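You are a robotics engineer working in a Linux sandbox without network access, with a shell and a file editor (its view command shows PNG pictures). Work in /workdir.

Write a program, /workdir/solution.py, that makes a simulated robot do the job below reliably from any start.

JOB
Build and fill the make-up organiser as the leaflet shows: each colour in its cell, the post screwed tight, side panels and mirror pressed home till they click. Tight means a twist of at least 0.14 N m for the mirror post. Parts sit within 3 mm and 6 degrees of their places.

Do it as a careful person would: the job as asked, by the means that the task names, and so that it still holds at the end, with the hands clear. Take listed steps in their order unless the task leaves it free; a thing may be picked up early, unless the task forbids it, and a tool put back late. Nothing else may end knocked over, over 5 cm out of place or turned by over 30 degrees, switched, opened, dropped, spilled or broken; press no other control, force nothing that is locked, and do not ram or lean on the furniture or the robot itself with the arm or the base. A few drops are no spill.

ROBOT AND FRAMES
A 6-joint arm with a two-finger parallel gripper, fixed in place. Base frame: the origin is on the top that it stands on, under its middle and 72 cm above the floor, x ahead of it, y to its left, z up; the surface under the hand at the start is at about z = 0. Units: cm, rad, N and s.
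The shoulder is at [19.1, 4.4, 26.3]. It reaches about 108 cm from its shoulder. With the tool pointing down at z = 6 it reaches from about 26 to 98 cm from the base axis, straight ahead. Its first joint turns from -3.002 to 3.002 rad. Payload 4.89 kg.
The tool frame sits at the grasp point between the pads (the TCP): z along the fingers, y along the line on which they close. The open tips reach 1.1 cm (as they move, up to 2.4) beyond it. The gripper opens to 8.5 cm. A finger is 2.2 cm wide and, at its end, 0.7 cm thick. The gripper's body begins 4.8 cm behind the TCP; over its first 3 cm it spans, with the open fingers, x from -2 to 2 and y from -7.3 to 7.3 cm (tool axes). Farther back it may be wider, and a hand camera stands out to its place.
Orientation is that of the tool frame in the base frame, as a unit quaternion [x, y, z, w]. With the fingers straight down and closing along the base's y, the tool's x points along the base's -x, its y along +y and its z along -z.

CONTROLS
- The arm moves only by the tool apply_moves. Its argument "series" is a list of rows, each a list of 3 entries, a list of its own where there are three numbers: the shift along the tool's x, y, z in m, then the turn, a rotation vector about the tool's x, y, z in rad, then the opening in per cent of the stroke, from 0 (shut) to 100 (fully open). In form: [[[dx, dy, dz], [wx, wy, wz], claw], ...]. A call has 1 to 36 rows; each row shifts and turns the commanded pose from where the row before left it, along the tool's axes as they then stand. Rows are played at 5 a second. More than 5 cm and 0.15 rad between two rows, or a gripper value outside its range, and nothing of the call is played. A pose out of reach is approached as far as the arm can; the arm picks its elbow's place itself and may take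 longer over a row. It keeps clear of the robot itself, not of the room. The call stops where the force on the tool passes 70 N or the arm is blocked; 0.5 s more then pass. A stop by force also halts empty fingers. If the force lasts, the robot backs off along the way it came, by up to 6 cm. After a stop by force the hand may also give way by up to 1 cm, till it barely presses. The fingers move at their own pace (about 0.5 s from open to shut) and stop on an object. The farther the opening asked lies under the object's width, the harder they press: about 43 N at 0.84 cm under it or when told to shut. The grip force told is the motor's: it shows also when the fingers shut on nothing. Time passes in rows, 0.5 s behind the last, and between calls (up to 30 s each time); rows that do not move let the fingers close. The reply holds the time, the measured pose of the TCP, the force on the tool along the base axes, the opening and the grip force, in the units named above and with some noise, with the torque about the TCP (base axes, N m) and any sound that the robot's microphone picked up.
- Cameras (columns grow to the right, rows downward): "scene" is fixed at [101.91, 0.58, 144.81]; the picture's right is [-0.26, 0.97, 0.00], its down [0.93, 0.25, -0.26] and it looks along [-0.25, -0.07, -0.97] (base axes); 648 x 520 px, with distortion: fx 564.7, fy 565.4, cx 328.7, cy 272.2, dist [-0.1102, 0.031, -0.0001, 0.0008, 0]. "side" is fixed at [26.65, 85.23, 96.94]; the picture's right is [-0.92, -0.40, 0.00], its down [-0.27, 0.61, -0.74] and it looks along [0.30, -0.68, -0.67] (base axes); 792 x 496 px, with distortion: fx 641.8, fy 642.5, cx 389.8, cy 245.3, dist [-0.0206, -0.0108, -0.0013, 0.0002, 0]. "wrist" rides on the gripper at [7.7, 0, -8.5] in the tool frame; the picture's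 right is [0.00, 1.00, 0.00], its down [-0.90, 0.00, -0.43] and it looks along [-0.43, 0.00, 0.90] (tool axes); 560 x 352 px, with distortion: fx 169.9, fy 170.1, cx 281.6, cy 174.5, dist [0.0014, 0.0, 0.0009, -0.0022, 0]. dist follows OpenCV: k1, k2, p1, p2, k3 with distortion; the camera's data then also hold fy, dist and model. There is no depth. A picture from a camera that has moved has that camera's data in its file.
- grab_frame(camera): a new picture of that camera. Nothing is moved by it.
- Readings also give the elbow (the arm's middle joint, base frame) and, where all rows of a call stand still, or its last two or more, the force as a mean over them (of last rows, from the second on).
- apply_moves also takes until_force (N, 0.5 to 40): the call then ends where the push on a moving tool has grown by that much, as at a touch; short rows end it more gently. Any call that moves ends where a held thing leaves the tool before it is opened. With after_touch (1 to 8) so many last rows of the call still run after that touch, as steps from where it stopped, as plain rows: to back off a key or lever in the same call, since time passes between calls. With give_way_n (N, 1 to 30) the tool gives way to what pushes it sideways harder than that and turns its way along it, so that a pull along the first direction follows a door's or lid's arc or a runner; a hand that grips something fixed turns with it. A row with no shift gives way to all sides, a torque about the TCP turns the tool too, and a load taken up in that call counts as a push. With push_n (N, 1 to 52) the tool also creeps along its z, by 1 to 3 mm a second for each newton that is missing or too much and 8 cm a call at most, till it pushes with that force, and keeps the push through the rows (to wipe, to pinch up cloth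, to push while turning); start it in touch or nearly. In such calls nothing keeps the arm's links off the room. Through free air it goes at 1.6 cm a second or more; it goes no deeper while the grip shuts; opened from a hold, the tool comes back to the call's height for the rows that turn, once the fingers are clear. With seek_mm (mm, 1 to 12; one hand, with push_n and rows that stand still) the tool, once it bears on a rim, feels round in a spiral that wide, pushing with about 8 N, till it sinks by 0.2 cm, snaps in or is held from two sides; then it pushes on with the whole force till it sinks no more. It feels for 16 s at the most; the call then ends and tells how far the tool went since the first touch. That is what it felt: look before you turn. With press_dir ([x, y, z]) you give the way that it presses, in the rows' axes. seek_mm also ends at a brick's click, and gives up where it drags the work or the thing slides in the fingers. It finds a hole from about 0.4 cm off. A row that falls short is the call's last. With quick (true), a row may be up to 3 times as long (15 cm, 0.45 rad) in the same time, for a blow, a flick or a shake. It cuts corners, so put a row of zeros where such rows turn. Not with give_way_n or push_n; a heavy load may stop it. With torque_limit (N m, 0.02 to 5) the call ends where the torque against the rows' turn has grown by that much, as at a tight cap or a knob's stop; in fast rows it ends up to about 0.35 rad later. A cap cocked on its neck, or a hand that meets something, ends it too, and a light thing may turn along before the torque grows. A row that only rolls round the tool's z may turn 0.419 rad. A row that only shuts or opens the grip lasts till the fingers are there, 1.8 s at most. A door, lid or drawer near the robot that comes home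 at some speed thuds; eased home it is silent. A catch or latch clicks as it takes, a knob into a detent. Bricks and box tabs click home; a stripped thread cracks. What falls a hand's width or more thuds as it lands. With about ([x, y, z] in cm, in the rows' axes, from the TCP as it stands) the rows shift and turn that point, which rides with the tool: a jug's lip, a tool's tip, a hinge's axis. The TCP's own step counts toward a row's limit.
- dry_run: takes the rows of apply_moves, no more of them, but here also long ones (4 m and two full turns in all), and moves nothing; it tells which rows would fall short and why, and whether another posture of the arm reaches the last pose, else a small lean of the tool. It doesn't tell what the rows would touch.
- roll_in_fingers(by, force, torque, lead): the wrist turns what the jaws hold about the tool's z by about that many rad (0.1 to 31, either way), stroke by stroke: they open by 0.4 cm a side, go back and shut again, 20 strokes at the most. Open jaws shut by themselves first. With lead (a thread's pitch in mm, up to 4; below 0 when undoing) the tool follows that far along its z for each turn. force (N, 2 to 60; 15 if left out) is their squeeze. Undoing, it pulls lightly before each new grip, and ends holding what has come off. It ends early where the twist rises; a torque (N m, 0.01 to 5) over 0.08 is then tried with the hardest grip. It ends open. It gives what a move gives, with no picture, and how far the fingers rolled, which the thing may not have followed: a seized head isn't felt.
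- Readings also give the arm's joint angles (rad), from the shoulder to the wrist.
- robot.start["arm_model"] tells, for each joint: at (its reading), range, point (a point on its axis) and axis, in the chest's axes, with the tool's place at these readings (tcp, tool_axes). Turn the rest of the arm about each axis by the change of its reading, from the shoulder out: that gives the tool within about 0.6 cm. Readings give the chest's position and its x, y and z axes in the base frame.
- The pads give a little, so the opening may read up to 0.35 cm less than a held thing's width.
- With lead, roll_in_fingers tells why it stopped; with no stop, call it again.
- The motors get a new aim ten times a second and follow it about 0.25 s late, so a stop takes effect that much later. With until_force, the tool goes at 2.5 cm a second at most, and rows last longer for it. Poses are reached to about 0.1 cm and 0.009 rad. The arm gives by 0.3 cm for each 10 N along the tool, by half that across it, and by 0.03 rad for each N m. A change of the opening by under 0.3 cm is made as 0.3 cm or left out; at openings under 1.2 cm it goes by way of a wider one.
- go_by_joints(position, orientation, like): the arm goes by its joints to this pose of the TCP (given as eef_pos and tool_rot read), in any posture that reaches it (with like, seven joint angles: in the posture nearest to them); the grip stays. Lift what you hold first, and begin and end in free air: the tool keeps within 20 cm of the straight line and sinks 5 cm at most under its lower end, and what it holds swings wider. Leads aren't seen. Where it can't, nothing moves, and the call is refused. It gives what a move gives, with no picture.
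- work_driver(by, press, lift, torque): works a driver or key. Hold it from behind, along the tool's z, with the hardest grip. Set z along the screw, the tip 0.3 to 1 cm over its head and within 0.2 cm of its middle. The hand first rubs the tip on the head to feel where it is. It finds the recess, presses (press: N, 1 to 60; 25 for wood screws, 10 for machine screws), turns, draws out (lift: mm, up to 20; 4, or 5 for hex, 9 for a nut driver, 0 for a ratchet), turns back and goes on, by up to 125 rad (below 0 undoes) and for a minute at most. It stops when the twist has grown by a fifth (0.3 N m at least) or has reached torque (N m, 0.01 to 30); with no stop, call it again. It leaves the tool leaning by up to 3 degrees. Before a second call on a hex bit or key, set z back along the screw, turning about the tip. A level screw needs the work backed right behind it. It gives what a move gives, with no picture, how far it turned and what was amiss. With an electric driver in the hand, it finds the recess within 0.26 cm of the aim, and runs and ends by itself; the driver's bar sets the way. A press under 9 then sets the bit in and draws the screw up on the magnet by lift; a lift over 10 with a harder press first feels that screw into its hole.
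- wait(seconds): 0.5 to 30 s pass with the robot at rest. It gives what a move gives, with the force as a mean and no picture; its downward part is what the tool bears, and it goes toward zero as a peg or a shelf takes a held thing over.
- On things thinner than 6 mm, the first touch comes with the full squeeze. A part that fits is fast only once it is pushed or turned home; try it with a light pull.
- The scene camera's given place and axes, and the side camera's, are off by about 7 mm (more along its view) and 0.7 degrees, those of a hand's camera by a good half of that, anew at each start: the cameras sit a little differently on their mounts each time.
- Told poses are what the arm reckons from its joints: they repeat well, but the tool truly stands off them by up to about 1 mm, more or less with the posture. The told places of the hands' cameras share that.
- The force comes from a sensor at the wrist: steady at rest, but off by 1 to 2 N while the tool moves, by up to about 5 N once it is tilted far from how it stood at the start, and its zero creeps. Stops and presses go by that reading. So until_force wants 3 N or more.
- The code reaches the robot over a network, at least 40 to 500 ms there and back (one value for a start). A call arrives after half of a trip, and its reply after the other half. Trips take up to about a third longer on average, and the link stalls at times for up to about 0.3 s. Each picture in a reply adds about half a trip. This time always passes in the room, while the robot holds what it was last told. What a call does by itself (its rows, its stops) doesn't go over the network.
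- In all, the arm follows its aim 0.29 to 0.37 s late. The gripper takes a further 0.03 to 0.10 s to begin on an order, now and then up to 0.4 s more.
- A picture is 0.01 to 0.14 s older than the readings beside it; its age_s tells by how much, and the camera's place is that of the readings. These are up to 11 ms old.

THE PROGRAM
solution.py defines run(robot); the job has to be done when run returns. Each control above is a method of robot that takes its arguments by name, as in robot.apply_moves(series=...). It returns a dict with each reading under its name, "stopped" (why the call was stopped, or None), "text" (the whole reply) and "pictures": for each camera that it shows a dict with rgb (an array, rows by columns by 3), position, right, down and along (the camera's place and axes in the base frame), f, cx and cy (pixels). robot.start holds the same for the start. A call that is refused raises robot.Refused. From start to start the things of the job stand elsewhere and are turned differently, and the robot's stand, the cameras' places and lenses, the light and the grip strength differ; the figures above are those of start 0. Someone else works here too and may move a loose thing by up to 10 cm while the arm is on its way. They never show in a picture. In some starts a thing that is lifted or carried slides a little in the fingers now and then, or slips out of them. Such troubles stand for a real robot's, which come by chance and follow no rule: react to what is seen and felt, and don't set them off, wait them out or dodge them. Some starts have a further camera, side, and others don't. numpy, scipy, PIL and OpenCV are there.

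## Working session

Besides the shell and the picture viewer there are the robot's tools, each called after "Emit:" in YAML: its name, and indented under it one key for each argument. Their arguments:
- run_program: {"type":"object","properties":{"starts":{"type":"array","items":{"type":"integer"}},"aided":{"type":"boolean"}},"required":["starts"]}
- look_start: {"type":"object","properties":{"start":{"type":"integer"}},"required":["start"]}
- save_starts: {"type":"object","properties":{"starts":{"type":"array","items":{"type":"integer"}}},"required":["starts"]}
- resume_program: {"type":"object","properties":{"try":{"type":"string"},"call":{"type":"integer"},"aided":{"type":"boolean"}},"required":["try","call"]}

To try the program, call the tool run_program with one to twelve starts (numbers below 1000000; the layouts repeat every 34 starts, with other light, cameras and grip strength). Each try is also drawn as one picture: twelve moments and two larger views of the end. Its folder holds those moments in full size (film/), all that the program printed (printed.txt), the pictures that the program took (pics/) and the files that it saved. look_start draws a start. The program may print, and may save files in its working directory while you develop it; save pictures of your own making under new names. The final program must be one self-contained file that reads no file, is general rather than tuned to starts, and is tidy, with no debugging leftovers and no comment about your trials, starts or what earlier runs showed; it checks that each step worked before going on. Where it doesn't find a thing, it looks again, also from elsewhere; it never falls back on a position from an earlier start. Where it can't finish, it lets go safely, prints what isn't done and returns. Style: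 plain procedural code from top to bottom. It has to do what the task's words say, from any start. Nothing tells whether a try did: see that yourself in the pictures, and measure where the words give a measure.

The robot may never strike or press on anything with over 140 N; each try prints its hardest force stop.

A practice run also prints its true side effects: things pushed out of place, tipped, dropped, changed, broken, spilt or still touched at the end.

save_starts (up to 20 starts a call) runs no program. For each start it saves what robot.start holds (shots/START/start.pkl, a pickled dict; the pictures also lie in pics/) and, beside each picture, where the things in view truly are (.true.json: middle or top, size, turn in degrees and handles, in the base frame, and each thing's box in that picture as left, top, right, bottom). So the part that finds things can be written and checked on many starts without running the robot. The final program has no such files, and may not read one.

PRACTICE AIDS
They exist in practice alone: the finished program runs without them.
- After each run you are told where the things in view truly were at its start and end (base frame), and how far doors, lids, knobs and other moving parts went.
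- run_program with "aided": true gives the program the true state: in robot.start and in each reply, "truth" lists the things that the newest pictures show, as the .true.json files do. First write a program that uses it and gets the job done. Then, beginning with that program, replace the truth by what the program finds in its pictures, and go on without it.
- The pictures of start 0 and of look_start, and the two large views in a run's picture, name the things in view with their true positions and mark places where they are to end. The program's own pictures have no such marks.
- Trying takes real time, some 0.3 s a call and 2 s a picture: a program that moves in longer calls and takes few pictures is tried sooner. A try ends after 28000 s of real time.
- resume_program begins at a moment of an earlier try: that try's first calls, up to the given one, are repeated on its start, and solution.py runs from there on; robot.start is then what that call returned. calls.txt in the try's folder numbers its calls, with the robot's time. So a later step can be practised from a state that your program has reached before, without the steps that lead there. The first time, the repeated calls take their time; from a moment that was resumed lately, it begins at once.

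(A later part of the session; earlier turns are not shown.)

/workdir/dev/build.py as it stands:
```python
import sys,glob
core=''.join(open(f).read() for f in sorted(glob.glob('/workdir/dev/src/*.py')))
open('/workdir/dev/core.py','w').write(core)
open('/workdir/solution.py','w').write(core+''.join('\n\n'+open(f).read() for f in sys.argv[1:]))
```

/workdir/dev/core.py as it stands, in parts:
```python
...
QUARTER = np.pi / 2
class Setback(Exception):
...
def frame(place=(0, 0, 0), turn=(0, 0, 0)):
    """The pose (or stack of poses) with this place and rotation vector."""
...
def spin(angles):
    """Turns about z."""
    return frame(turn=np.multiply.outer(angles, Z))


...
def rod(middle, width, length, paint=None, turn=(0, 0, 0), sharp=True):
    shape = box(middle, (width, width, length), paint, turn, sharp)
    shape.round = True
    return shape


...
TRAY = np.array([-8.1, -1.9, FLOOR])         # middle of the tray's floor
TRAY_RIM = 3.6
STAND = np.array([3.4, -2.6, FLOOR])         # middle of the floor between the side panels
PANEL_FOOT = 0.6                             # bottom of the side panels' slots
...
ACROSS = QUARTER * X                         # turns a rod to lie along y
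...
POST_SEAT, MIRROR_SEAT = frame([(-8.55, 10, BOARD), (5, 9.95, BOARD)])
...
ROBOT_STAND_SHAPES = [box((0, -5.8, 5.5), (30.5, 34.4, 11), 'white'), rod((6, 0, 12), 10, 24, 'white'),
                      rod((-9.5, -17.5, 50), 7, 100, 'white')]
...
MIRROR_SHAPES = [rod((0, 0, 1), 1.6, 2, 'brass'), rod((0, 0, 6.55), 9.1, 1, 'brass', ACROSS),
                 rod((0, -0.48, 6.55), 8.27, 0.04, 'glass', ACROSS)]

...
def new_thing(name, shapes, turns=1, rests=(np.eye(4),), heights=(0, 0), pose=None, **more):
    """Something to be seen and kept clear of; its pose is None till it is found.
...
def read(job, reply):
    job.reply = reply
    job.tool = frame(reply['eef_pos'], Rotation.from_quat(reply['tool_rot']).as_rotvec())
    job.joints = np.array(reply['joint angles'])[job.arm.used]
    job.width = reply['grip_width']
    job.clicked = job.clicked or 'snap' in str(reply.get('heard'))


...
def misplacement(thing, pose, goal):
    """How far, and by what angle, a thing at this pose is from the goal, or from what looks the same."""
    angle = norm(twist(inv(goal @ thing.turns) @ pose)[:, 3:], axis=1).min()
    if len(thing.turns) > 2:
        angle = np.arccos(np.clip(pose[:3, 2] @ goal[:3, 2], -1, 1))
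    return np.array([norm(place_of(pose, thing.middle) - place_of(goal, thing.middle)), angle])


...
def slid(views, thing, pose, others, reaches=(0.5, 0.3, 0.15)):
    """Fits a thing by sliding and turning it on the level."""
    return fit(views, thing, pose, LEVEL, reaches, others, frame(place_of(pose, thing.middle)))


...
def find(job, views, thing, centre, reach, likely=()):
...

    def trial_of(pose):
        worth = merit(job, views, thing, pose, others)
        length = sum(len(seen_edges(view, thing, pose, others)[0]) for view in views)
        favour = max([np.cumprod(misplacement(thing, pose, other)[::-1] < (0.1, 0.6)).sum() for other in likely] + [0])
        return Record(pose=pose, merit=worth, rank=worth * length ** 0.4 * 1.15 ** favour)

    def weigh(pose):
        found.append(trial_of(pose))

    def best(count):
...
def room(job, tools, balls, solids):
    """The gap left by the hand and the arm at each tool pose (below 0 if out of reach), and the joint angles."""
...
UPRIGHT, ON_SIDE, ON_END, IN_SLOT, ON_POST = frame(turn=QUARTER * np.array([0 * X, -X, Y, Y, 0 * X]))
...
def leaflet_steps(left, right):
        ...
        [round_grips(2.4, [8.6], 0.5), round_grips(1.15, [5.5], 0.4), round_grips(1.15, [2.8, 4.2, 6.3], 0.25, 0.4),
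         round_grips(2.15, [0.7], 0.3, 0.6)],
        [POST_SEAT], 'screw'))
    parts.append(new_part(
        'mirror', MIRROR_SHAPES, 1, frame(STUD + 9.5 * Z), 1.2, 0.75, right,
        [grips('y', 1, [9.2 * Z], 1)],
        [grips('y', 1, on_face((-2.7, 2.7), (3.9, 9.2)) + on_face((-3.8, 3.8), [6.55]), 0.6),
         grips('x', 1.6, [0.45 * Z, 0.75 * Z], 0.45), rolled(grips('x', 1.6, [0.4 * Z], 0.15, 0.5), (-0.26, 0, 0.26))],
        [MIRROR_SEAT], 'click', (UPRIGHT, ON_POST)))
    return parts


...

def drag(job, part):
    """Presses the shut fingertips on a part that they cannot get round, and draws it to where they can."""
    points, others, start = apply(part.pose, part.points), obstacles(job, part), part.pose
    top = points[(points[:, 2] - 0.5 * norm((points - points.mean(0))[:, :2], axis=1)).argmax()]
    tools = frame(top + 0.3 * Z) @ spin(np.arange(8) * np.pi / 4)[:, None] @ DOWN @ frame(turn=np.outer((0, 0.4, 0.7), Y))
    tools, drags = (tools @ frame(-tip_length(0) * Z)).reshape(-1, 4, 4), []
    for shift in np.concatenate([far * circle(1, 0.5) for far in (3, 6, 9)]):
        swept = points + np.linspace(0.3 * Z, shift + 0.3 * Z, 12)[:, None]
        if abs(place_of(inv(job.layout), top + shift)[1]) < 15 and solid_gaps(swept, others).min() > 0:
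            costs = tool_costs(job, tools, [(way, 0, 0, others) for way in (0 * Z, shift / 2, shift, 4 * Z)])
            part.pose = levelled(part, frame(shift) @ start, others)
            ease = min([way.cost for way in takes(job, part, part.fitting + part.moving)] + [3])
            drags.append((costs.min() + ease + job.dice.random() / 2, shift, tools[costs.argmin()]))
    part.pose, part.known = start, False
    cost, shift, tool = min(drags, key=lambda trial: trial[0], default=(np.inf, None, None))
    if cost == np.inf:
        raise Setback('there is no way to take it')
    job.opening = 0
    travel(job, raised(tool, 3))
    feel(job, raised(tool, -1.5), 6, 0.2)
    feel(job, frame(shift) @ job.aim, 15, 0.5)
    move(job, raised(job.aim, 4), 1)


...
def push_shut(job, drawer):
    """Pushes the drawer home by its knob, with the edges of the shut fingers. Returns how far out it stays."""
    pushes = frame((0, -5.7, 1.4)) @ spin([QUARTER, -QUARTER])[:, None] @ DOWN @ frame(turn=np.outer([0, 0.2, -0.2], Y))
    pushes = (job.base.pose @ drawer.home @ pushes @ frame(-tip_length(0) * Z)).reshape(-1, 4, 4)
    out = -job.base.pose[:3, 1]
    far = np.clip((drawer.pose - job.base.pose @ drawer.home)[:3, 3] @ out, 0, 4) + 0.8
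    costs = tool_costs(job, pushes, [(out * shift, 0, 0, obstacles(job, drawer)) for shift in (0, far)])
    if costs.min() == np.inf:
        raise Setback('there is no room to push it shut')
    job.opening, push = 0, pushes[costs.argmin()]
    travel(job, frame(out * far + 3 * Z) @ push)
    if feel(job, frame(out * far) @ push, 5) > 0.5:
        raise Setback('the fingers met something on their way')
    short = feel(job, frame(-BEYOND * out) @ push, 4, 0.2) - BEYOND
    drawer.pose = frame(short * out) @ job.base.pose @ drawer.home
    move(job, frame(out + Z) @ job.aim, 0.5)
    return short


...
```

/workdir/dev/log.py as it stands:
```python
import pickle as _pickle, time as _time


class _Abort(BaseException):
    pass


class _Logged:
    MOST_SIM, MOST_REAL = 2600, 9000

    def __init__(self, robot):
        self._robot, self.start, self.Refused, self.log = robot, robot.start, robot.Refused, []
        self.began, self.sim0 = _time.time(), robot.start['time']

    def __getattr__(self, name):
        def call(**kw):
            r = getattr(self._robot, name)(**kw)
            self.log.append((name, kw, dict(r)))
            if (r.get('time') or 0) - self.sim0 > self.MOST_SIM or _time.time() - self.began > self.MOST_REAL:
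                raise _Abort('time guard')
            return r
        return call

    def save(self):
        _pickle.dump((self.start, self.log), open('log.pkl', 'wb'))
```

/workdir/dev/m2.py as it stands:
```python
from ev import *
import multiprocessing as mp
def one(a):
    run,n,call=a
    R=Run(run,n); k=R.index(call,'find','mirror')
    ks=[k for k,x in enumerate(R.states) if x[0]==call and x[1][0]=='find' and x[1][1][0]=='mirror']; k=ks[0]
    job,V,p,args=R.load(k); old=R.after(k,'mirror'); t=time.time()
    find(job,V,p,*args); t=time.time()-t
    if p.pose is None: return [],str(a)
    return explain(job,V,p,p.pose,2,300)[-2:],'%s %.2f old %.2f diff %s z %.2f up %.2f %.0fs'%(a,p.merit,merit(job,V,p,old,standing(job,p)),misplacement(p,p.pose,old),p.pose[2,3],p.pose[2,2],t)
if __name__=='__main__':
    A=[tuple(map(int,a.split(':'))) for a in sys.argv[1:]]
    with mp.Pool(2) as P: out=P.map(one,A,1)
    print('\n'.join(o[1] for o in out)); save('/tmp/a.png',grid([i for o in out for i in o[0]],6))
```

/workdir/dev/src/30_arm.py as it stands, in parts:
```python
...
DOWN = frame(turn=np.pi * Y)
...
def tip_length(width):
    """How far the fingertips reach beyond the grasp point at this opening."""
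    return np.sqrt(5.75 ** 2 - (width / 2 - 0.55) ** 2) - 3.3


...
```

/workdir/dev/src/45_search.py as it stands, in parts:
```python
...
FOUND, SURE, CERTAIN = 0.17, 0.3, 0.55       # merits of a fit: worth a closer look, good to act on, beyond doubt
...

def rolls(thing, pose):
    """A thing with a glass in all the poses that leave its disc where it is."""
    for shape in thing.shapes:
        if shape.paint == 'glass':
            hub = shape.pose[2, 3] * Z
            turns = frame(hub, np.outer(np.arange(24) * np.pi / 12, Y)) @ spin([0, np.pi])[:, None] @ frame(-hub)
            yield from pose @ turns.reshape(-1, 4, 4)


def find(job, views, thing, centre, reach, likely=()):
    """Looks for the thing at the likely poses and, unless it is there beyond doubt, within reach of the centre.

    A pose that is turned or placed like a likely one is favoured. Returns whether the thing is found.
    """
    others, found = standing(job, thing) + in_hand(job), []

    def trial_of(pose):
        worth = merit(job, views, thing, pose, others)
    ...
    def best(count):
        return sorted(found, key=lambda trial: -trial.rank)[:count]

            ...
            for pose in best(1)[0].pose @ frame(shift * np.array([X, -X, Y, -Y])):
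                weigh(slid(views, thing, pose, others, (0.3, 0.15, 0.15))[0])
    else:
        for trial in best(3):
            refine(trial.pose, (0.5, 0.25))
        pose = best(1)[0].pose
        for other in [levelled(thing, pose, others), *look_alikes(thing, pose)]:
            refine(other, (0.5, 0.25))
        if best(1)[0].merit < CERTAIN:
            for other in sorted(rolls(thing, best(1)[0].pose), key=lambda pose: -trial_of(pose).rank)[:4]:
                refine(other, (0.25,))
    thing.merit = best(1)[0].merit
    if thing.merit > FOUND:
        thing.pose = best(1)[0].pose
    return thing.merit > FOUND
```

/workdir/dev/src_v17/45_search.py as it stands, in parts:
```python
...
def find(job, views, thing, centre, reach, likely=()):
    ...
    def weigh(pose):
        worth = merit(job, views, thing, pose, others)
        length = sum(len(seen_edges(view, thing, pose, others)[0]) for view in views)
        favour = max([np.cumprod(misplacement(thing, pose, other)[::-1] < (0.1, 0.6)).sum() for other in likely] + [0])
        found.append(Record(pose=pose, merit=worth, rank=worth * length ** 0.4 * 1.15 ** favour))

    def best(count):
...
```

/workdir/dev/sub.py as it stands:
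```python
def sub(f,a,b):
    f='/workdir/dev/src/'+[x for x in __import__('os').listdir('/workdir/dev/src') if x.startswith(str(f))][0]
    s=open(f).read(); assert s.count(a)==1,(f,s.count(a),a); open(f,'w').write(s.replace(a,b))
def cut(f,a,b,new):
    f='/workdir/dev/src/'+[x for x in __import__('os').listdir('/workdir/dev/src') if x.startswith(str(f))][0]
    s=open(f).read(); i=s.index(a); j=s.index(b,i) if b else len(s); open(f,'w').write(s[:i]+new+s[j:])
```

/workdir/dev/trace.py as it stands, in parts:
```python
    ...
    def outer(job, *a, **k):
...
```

```bash
cd /workdir/dev; cat > ed8.py <<'E'
from sub import *
sub(20,"""                 rod((0, -0.48, 6.55), 8.27, 0.04, 'glass', ACROSS)]""","""                 *[rod((0, y, 6.55), 8.27, 0.04, 'glass', ACROSS) for y in (-0.48, 0.48)]]""")
sub(55,"""        [MIRROR_SEAT], 'click', (UPRIGHT, ON_POST)))
""","""        [MIRROR_SEAT], 'click', (UPRIGHT, ON_POST)))
    parts[-1].rests += [frame(turn=roll * Y) for roll in (-1, 1)]       # it can stand on its rim, like a wheel
""")
E
python ed8.py; cp src/45_search.py /tmp/45_rolls.py
A="17:19:206 17:19:380 17:5:169 17:5:173 17:5:177 17:5:314 17:5:318 17:10:219 17:10:227 17:2:147 17:2:155 17:4:318 17:4:357 17:18:308 17:19:342 17:19:366 17:19:370 17:15:207"
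python build.py; OMP_NUM_THREADS=1 python m2.py $A; cp /tmp/a.png /tmp/b.png
python - <<'E'
from sub import *
cut(45,"def rolls","def find(","")
cut(45,"        if best(1)[0].merit < CERTAIN:\n            for other in sorted(rolls","    thing.merit = best","")
E
python build.py; OMP_NUM_THREADS=1 python m2.py $A
```

```text
(17, 19, 206) 0.33 old 0.17 diff [1.005 3.14 ] z 2.04 up 0.52 6s
(17, 19, 380) 0.42 old 0.32 diff [0.319 0.419] z 0.91 up 0.56 9s
(17, 5, 169) 0.46 old 0.41 diff [1.657 1.957] z 14.22 up -0.91 10s
(17, 5, 173) 0.40 old 0.40 diff [0.003 0.   ] z 1.40 up 1.00 10s
(17, 5, 177) 0.34 old 0.34 diff [0. 0.] z 1.40 up 1.00 10s
(17, 5, 314) 0.23 old 0.05 diff [1.197 3.124] z 2.57 up 0.27 11s
(17, 5, 318) 0.51 old 0.38 diff [1.838 2.345] z 0.93 up 0.56 9s
(17, 10, 219) 0.12 old 0.04 diff [0. 0.] z 3.13 up 1.00 8s
(17, 10, 227) 0.56 old 0.56 diff [0.    3.142] z 0.86 up 1.00 4s
(17, 2, 147) 0.16 old 0.03 diff [0. 0.] z 3.29 up 1.00 8s
(17, 2, 155) 0.52 old 0.44 diff [0.123 3.138] z 0.87 up 1.00 6s
(17, 4, 318) 0.48 old 0.48 diff [0.002 3.139] z 2.62 up -0.20 12s
(17, 4, 357) 0.11 old 0.41 diff [2.209 0.465] z 11.69 up 1.00 8s
(17, 18, 308) 0.24 old 0.10 diff [1.03  1.059] z 3.31 up 0.01 10s
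(17, 19, 342) 0.14 old 0.17 diff [11.58   0.446] z -0.75 up 1.00 6s
(17, 19, 366) 0.37 old 0.07 diff [1.294 1.133] z 0.84 up 0.54 12s
(17, 19, 370) 0.26 old 0.05 diff [1.73  1.206] z 0.89 up 0.55 9s
(17, 15, 207) 0.40 old 0.36 diff [0.038 0.036] z 1.94 up -0.11 8s
(17, 19, 206) 0.33 old 0.17 diff [1.006 3.14 ] z 2.05 up 0.52 4s
(17, 19, 380) 0.42 old 0.32 diff [0.319 0.419] z 0.91 up 0.56 6s
(17, 5, 169) 0.37 old 0.41 diff [1.959 2.749] z 5.52 up 0.42 11s
(17, 5, 173) 0.40 old 0.40 diff [0.001 0.   ] z 1.40 up 1.00 9s
(17, 5, 177) 0.34 old 0.34 diff [0. 0.] z 1.40 up 1.00 8s
(17, 5, 314) 0.23 old 0.05 diff [1.197 3.124] z 2.57 up 0.27 11s
(17, 5, 318) 0.51 old 0.38 diff [1.838 2.345] z 0.93 up 0.56 10s
(17, 10, 219) 0.12 old 0.04 diff [0. 0.] z 3.13 up 1.00 6s
(17, 10, 227) 0.56 old 0.56 diff [0.    3.142] z 0.86 up 1.00 5s
(17, 2, 147) 0.11 old 0.03 diff [0. 0.] z 3.29 up 1.00 10s
(17, 2, 155) 0.50 old 0.44 diff [0.151 3.138] z 0.87 up 1.00 11s
(17, 4, 318) 0.48 old 0.48 diff [0.001 3.14 ] z 2.62 up -0.20 14s
(17, 4, 357) 0.11 old 0.41 diff [2.209 0.465] z 11.69 up 1.00 8s
(17, 18, 308) 0.22 old 0.10 diff [1.032 3.033] z 2.61 up 0.10 16s
(17, 19, 342) 0.14 old 0.17 diff [11.58   0.446] z -0.75 up 1.00 6s
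(17, 19, 366) 0.37 old 0.07 diff [1.294 1.133] z 0.84 up 0.54 12s
(17, 19, 370) 0.26 old 0.05 diff [1.73  1.206] z 0.89 up 0.55 9s
(17, 15, 207) 0.40 old 0.36 diff [0.038 0.036] z 1.94 up -0.11 6s
```

```bash
cd /workdir/dev; python - <<'E'
from sub import *
sub(45,"""    def trial_of(pose):
        worth""","""    def weigh(pose):
        worth""")
sub(45,"""        return Record(pose=pose, merit=worth, rank=worth * length ** 0.4 * 1.15 ** favour)

    def weigh(pose):
        found.append(trial_of(pose))
""","""        found.append(Record(pose=pose, merit=worth, rank=worth * length ** 0.4 * 1.15 ** favour))
""")
E
python build.py; awk 'length>120{print FILENAME":"FNR": "$0}' src/*.py; python -m pyflakes core.py 2>&1 | head; python - <<'E'
import ast,re,collections
s=open('core.py').read(); t=ast.parse(s)
names=[n.name for n in t.body if isinstance(n,(ast.FunctionDef,ast.ClassDef))]+[x.id for n in t.body if isinstance(n,ast.Assign) for tt in n.targets for x in ast.walk(tt) if isinstance(x,ast.Name)]
print([n for n in names if len(re.findall(r'\b'+n+r'\b',s))<2], [n for n,c in collections.Counter(names).items() if c>1])
E
diff src_v17/45_search.py src/45_search.py
```

```text
src/45_search.py:228:     return slid(views, thing, level, others, (0.2, 0.15))[0] if np.all(misplacement(thing, pose, level) < (0.25, 0.08)) else pose
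src/45_search.py:232:     """How well the thing at this pose shows in the views (0 to 1); less if it is tilted, floats or is sunk in another."""
src/55_grips.py:133:     job.things = [new_thing('stand', ROBOT_STAND_SHAPES, pose=np.eye(4)), job.base, job.leaflet, *job.boards, *job.parts]
src/70_choose.py:104:     """How to take the part next. If that cannot be towards its home, it is moved, as it lies, to where there is room."""
src/75_watch.py:60:     """Brings the base, the boards and the loose parts near the centre up to date, before the part is looked for there."""
src/80_handle.py:82:     tools = frame(top + 0.3 * Z) @ spin(np.arange(8) * np.pi / 4)[:, None] @ DOWN @ frame(turn=np.outer((0, 0.4, 0.7), Y))
src/80_handle.py:117:     """Feels the held part into its place. Whenever it meets the rim, it is shifted a little, first as the rim pushes it."""
python3.13: No module named pyflakes
['run', 'TRAY_RIM'] []
186c186
<     """How far the thing floats over what is around it; negative as far as it is sunk into another."""
---
>     """How far the thing floats over what is around it; negative as far as it is sunk into that."""
188c188,189
<     return np.minimum(solid_gaps(points, others, 2), np.maximum(points[..., 2], 0)).min(-1)
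---
>     heights = points[..., 2] - np.clip(points[..., 2], -0.3, 0)
>     return np.minimum(solid_gaps(points, others, 2), heights).min(-1)
```

```bash
cd /workdir/dev; python - <<'E'
from sub import *
sub(45,"""    return slid(views, thing, level, others, (0.2, 0.15))[0] if np.all(misplacement(thing, pose, level) < (0.25, 0.08)) else pose
""","""    if np.all(misplacement(thing, pose, level) < (0.25, 0.08)):
        return slid(views, thing, level, others, (0.2, 0.15))[0]
    return pose
""")
sub(45,"less if it is tilted, floats or is sunk in another.","less if it is tilted, floating or sunk.")
sub(55,"""    job.things = [new_thing('stand', ROBOT_STAND_SHAPES, pose=np.eye(4)), job.base, job.leaflet, *job.boards, *job.parts]
""","""    stand = new_thing('stand', ROBOT_STAND_SHAPES, pose=np.eye(4))
    job.things = [stand, job.base, job.leaflet, *job.boards, *job.parts]
""")
sub(70,"How to take the part next. If that cannot be towards its home, it is moved, as it lies, to where there is room.","How to take the part next: towards its home or else, as it lies, to where there is more room.")
sub(75,"Brings the base, the boards and the loose parts near the centre up to date, before the part is looked for there.","Brings the base, the boards and the other loose parts near the centre up to date.")
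sub(80,"""    tools = frame(top + 0.3 * Z) @ spin(np.arange(8) * np.pi / 4)[:, None] @ DOWN @ frame(turn=np.outer((0, 0.4, 0.7), Y))
    tools, drags = (tools @ frame(-tip_length(0) * Z)).reshape(-1, 4, 4), []
""","""    tools, drags = fingertips_at(frame(top + 0.3 * Z), np.arange(8) * np.pi / 4, (0, 0.4, 0.7)), []
""")
sub(80,"""    pushes = frame((0, -5.7, 1.4)) @ spin([QUARTER, -QUARTER])[:, None] @ DOWN @ frame(turn=np.outer([0, 0.2, -0.2], Y))
    pushes = (job.base.pose @ drawer.home @ pushes @ frame(-tip_length(0) * Z)).reshape(-1, 4, 4)
""","""    pushes = fingertips_at(job.base.pose @ drawer.home @ frame((0, -5.7, 1.4)), (QUARTER, -QUARTER), (0, 0.2, -0.2))
""")
sub(80,"def drag(job",'''def fingertips_at(pose, turns, pitches):
    """Tool poses that bring the shut fingertips down to this pose, turned and pitched by these angles."""
    tools = pose @ spin(turns)[:, None] @ DOWN @ frame(turn=np.outer(pitches, Y)) @ frame(-tip_length(0) * Z)
    return tools.reshape(-1, 4, 4)


def drag(job''')
sub(80,"Feels the held part into its place. Whenever it meets the rim, it is shifted a little, first as the rim pushes it.","Feels the held part into its place. If it meets the rim, it is shifted a little, first as the rim pushes it.")
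sub(20,"TRAY_RIM = 3.6\n","")
E
python build.py log.py trace.py; awk 'length>120{print FILENAME":"FNR": "$0}' src/*.py; OMP_NUM_THREADS=1 timeout 550 python kin.py | tail -12
```

```text
  top panel final cost 0.67 lean 5/15 at [1.  0.  0.5]
  top panel final cost 0.80 lean 11/0 at [0.  0.  0.1]
  top panel final cost 0.78 lean 11/0 at [0.  0.  0.1]
  top panel final cost 0.83 lean 11/0 at [2.  0.  0.1]
  top panel final cost 0.81 lean 11/0 at [2.  0.  0.1]
  top panel final cost 0.99 lean 5/15 at [-1.   0.   0.5]
  top panel final cost 0.97 lean 5/15 at [-1.   0.   0.5]
  top panel final cost 1.10 lean 11/0 at [0.  0.  0.1]
  top panel final cost 1.08 lean 11/0 at [0.  0.  0.1]
  top panel final cost 1.13 lean 11/0 at [2.  0.  0.1]
  top panel final cost 1.11 lean 11/0 at [2.  0.  0.1]
  STOP the top panel does not get into its place
```

```bash
cd /workdir/dev; cat kin.py | head -70
```

```text
# kinematic dry run of the whole job on labelled poses (no vision, no contact)
from data import *
import multiprocessing as mp, core
class Fake:
    Refused=ValueError
    def __init__(s,job): s.job=job; s.T=job.tool.copy(); s.w=8.5; s.rows=0; s.notes=[]; s.q=job.joints.copy(); s.what=''; s.hs=[]
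    def r(s,**k):
        return dict({'eef_pos':s.T[:3,3],'tool_rot':Rotation.from_matrix(s.T[:3,:3]).as_quat(),'grip_width':s.w,'joint angles':np.insert(s.q,2,0),'text':'','stopped':None,'contact_force':[0,0,0],'heard':'snap' if s.job.held and s.job.held.fastening=='click' else None},**k)
    def apply_moves(s,series,**k):
        job=s.job; P=[]
        for a,b,c in series:
            assert norm(a)<=.05 and norm(b)<=.15 and 0<=c<=100,(a,b,c)
            s.T=s.T@frame(np.array(a)*100,b); s.rows+=1; P.append(s.T)
        P=np.array(P); s.w=max(c*.085,job.grip.width if c==0 and s.taking else 0)
        q,ok=solve_joints(job.arm,P)
        if not ok.all(): s.notes.append('%s UNREACHABLE %d/%d %s'%(s.what,(~ok).sum(),len(ok),q[~ok][0].round(2)))
        if np.abs(np.diff(np.vstack([s.q,q]),axis=0)).max()>0.7: s.notes.append('%s JUMP %s'%(s.what,np.abs(np.diff(np.vstack([s.q,q]),axis=0)).max(0).round(1)))
        if job.held and len(P)>6 and not k: s.hs+=list(apply(P@job.hold,job.held.points)[...,2].min(1))
        s.q=q[-1]; sol=standing(job,s.part)
        g=gaps(placed(hand_balls(s.w),P),sol).min(); a=gaps(arm_balls(job.arm,q),sol).min()
        h=solid_gaps(apply(P@job.hold,job.held.points),sol).min() if job.held else 1
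        if min(g,a)<0 or h<-0.3: s.notes.append('%s HIT hand %.2f arm %.2f held %.2f'%(s.what,g,a,h))
        return s.r()
    def roll_in_fingers(s,**k): s.w+=.8; return s.r(stopped='rose to the torque')
def one(n,edit=None):
    D=labelled(n); job=D.job; F=job.robot=Fake(job); F.part=None; F.taking=True
    if edit: edit(D)
    def spot(job,views,part,*a): part.known=True; part.merit=1; return True
    core.look=lambda *a:None; core.spot=spot; core.follow_base=lambda *a:True; core.missing=lambda *a:False
    core.calibrate=core.survey=lambda job:None; core.look_around=lambda *a:None; core.merit=lambda *a:1; core.slid=lambda v,t,p,*a:(p,1)
    if not hasattr(core,'plan0'): core.plan0,core.push0=core.plan,core.push_shut
    lean=lambda T: round(np.degrees(np.arccos(np.clip(-T[2,2],-1,1)))); last=[None]
    def plan(job,part):
        F.part=part; F.what=part.name; F.taking=True; c=core.plan0(job,part)
        s='%s %s cost %.2f lean %d/%d at %s'%(part.name,'final' if c.final else 'STAGE',c.cost,lean(c.pose@c.hand),lean(c.goal@c.hand),place_of(c.hand,tip_length(c.grip.width)*Z).round(1))
        if (c.cost>0.5 or not c.final) and s[:-20]!=last[0] : F.notes.append(s)
        last[0]=s[:-20]; return c
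    def push(job,d): F.taking=False; return core.push0(job,d)
    def set_down(job,goal):
        travel(job, raised(goal @ inv(job.hold), 2.5)); feel(job, goal @ inv(job.hold), 4, 0.2); withdraw(job, job.grip.width + LEAVING, 7)
    core.set_down=set_down
    core.plan=plan; core.push_shut=push; core.print=lambda s:F.notes.append('>> '+s)
    for p in job.parts: p.known=True
    t=time.time()
    try: core.build(job)
    except Setback as e: F.notes.append('STOP %s'%e)
    out=[]
    for x in F.notes:
        if x not in out: out.append(x)
    return '== %d (%d) rows %d height %.1f %.0fs\n  '%(n,n%34,F.rows,np.mean(F.hs),time.time()-t)+'\n  '.join(out[:25])
if __name__=='__main__':
    with mp.Pool(2) as P: print('\n'.join(P.map(one,[int(x) for x in sys.argv[1:]] or STARTS,1)))
```

```bash
cd /workdir/dev; sed -i 's/job.grip.width if c==0 and s.taking else 0/job.grip.width if s.taking and hasattr(job,"grip") and c*.085<job.grip.width else 0/' kin.py; OMP_NUM_THREADS=1 timeout 550 python kin.py | grep -v ' final cost' | tail -30; python build.py log.py trace.py
```

```text
== 34 (0) rows 1876 height 5.4 27s
  teal bottle STAGE cost 0.69 lean 31/30 at [0.6 0.  2.2]
  teal bottle STAGE cost 0.68 lean 31/30 at [0.6 0.  2.2]
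== 35 (1) rows 1822 height 5.5 30s
== 41 (7) rows 1788 height 5.5 28s
== 46 (12) rows 1923 height 5.4 29s
  orange bottle STAGE cost 0.75 lean 14/15 at [0.3 0.  0.9]
  orange bottle STAGE cost 0.73 lean 14/15 at [0.3 0.  0.9]
== 50 (16) rows 1986 height 5.4 47s
  teal bottle STAGE cost 0.90 lean 29/30 at [-0.6  0.   2.2]
  teal bottle STAGE cost 0.84 lean 29/30 at [-0.6  0.   2.2]
  teal bottle STAGE cost 1.12 lean 21/75 at [-0.7  0.   1.7]
== 56 (22) rows 1914 height 5.2 35s
  blue bottle STAGE cost 1.62 lean 25/30 at [-0.3  0.   0.9]
== 60 (26) rows 1924 height 5.5 28s
  teal bottle STAGE cost 1.41 lean 32/30 at [0.3 0.  1. ]
  teal bottle STAGE cost 1.39 lean 32/30 at [0.3 0.  1. ]
== 61 (27) rows 1856 height 5.4 22s
  yellow bottle STAGE cost 1.44 lean 32/30 at [0.3 0.  1. ]
  yellow bottle STAGE cost 1.42 lean 32/30 at [0.3 0.  1. ]
== 66 (32) rows 1900 height 5.3 26s
  yellow bottle STAGE cost 0.84 lean 29/30 at [0.6 0.  2.2]
== 67 (33) rows 1884 height 5.7 24s
  orange bottle STAGE cost 1.12 lean 26/15 at [-0.7  0.   2.1]
```

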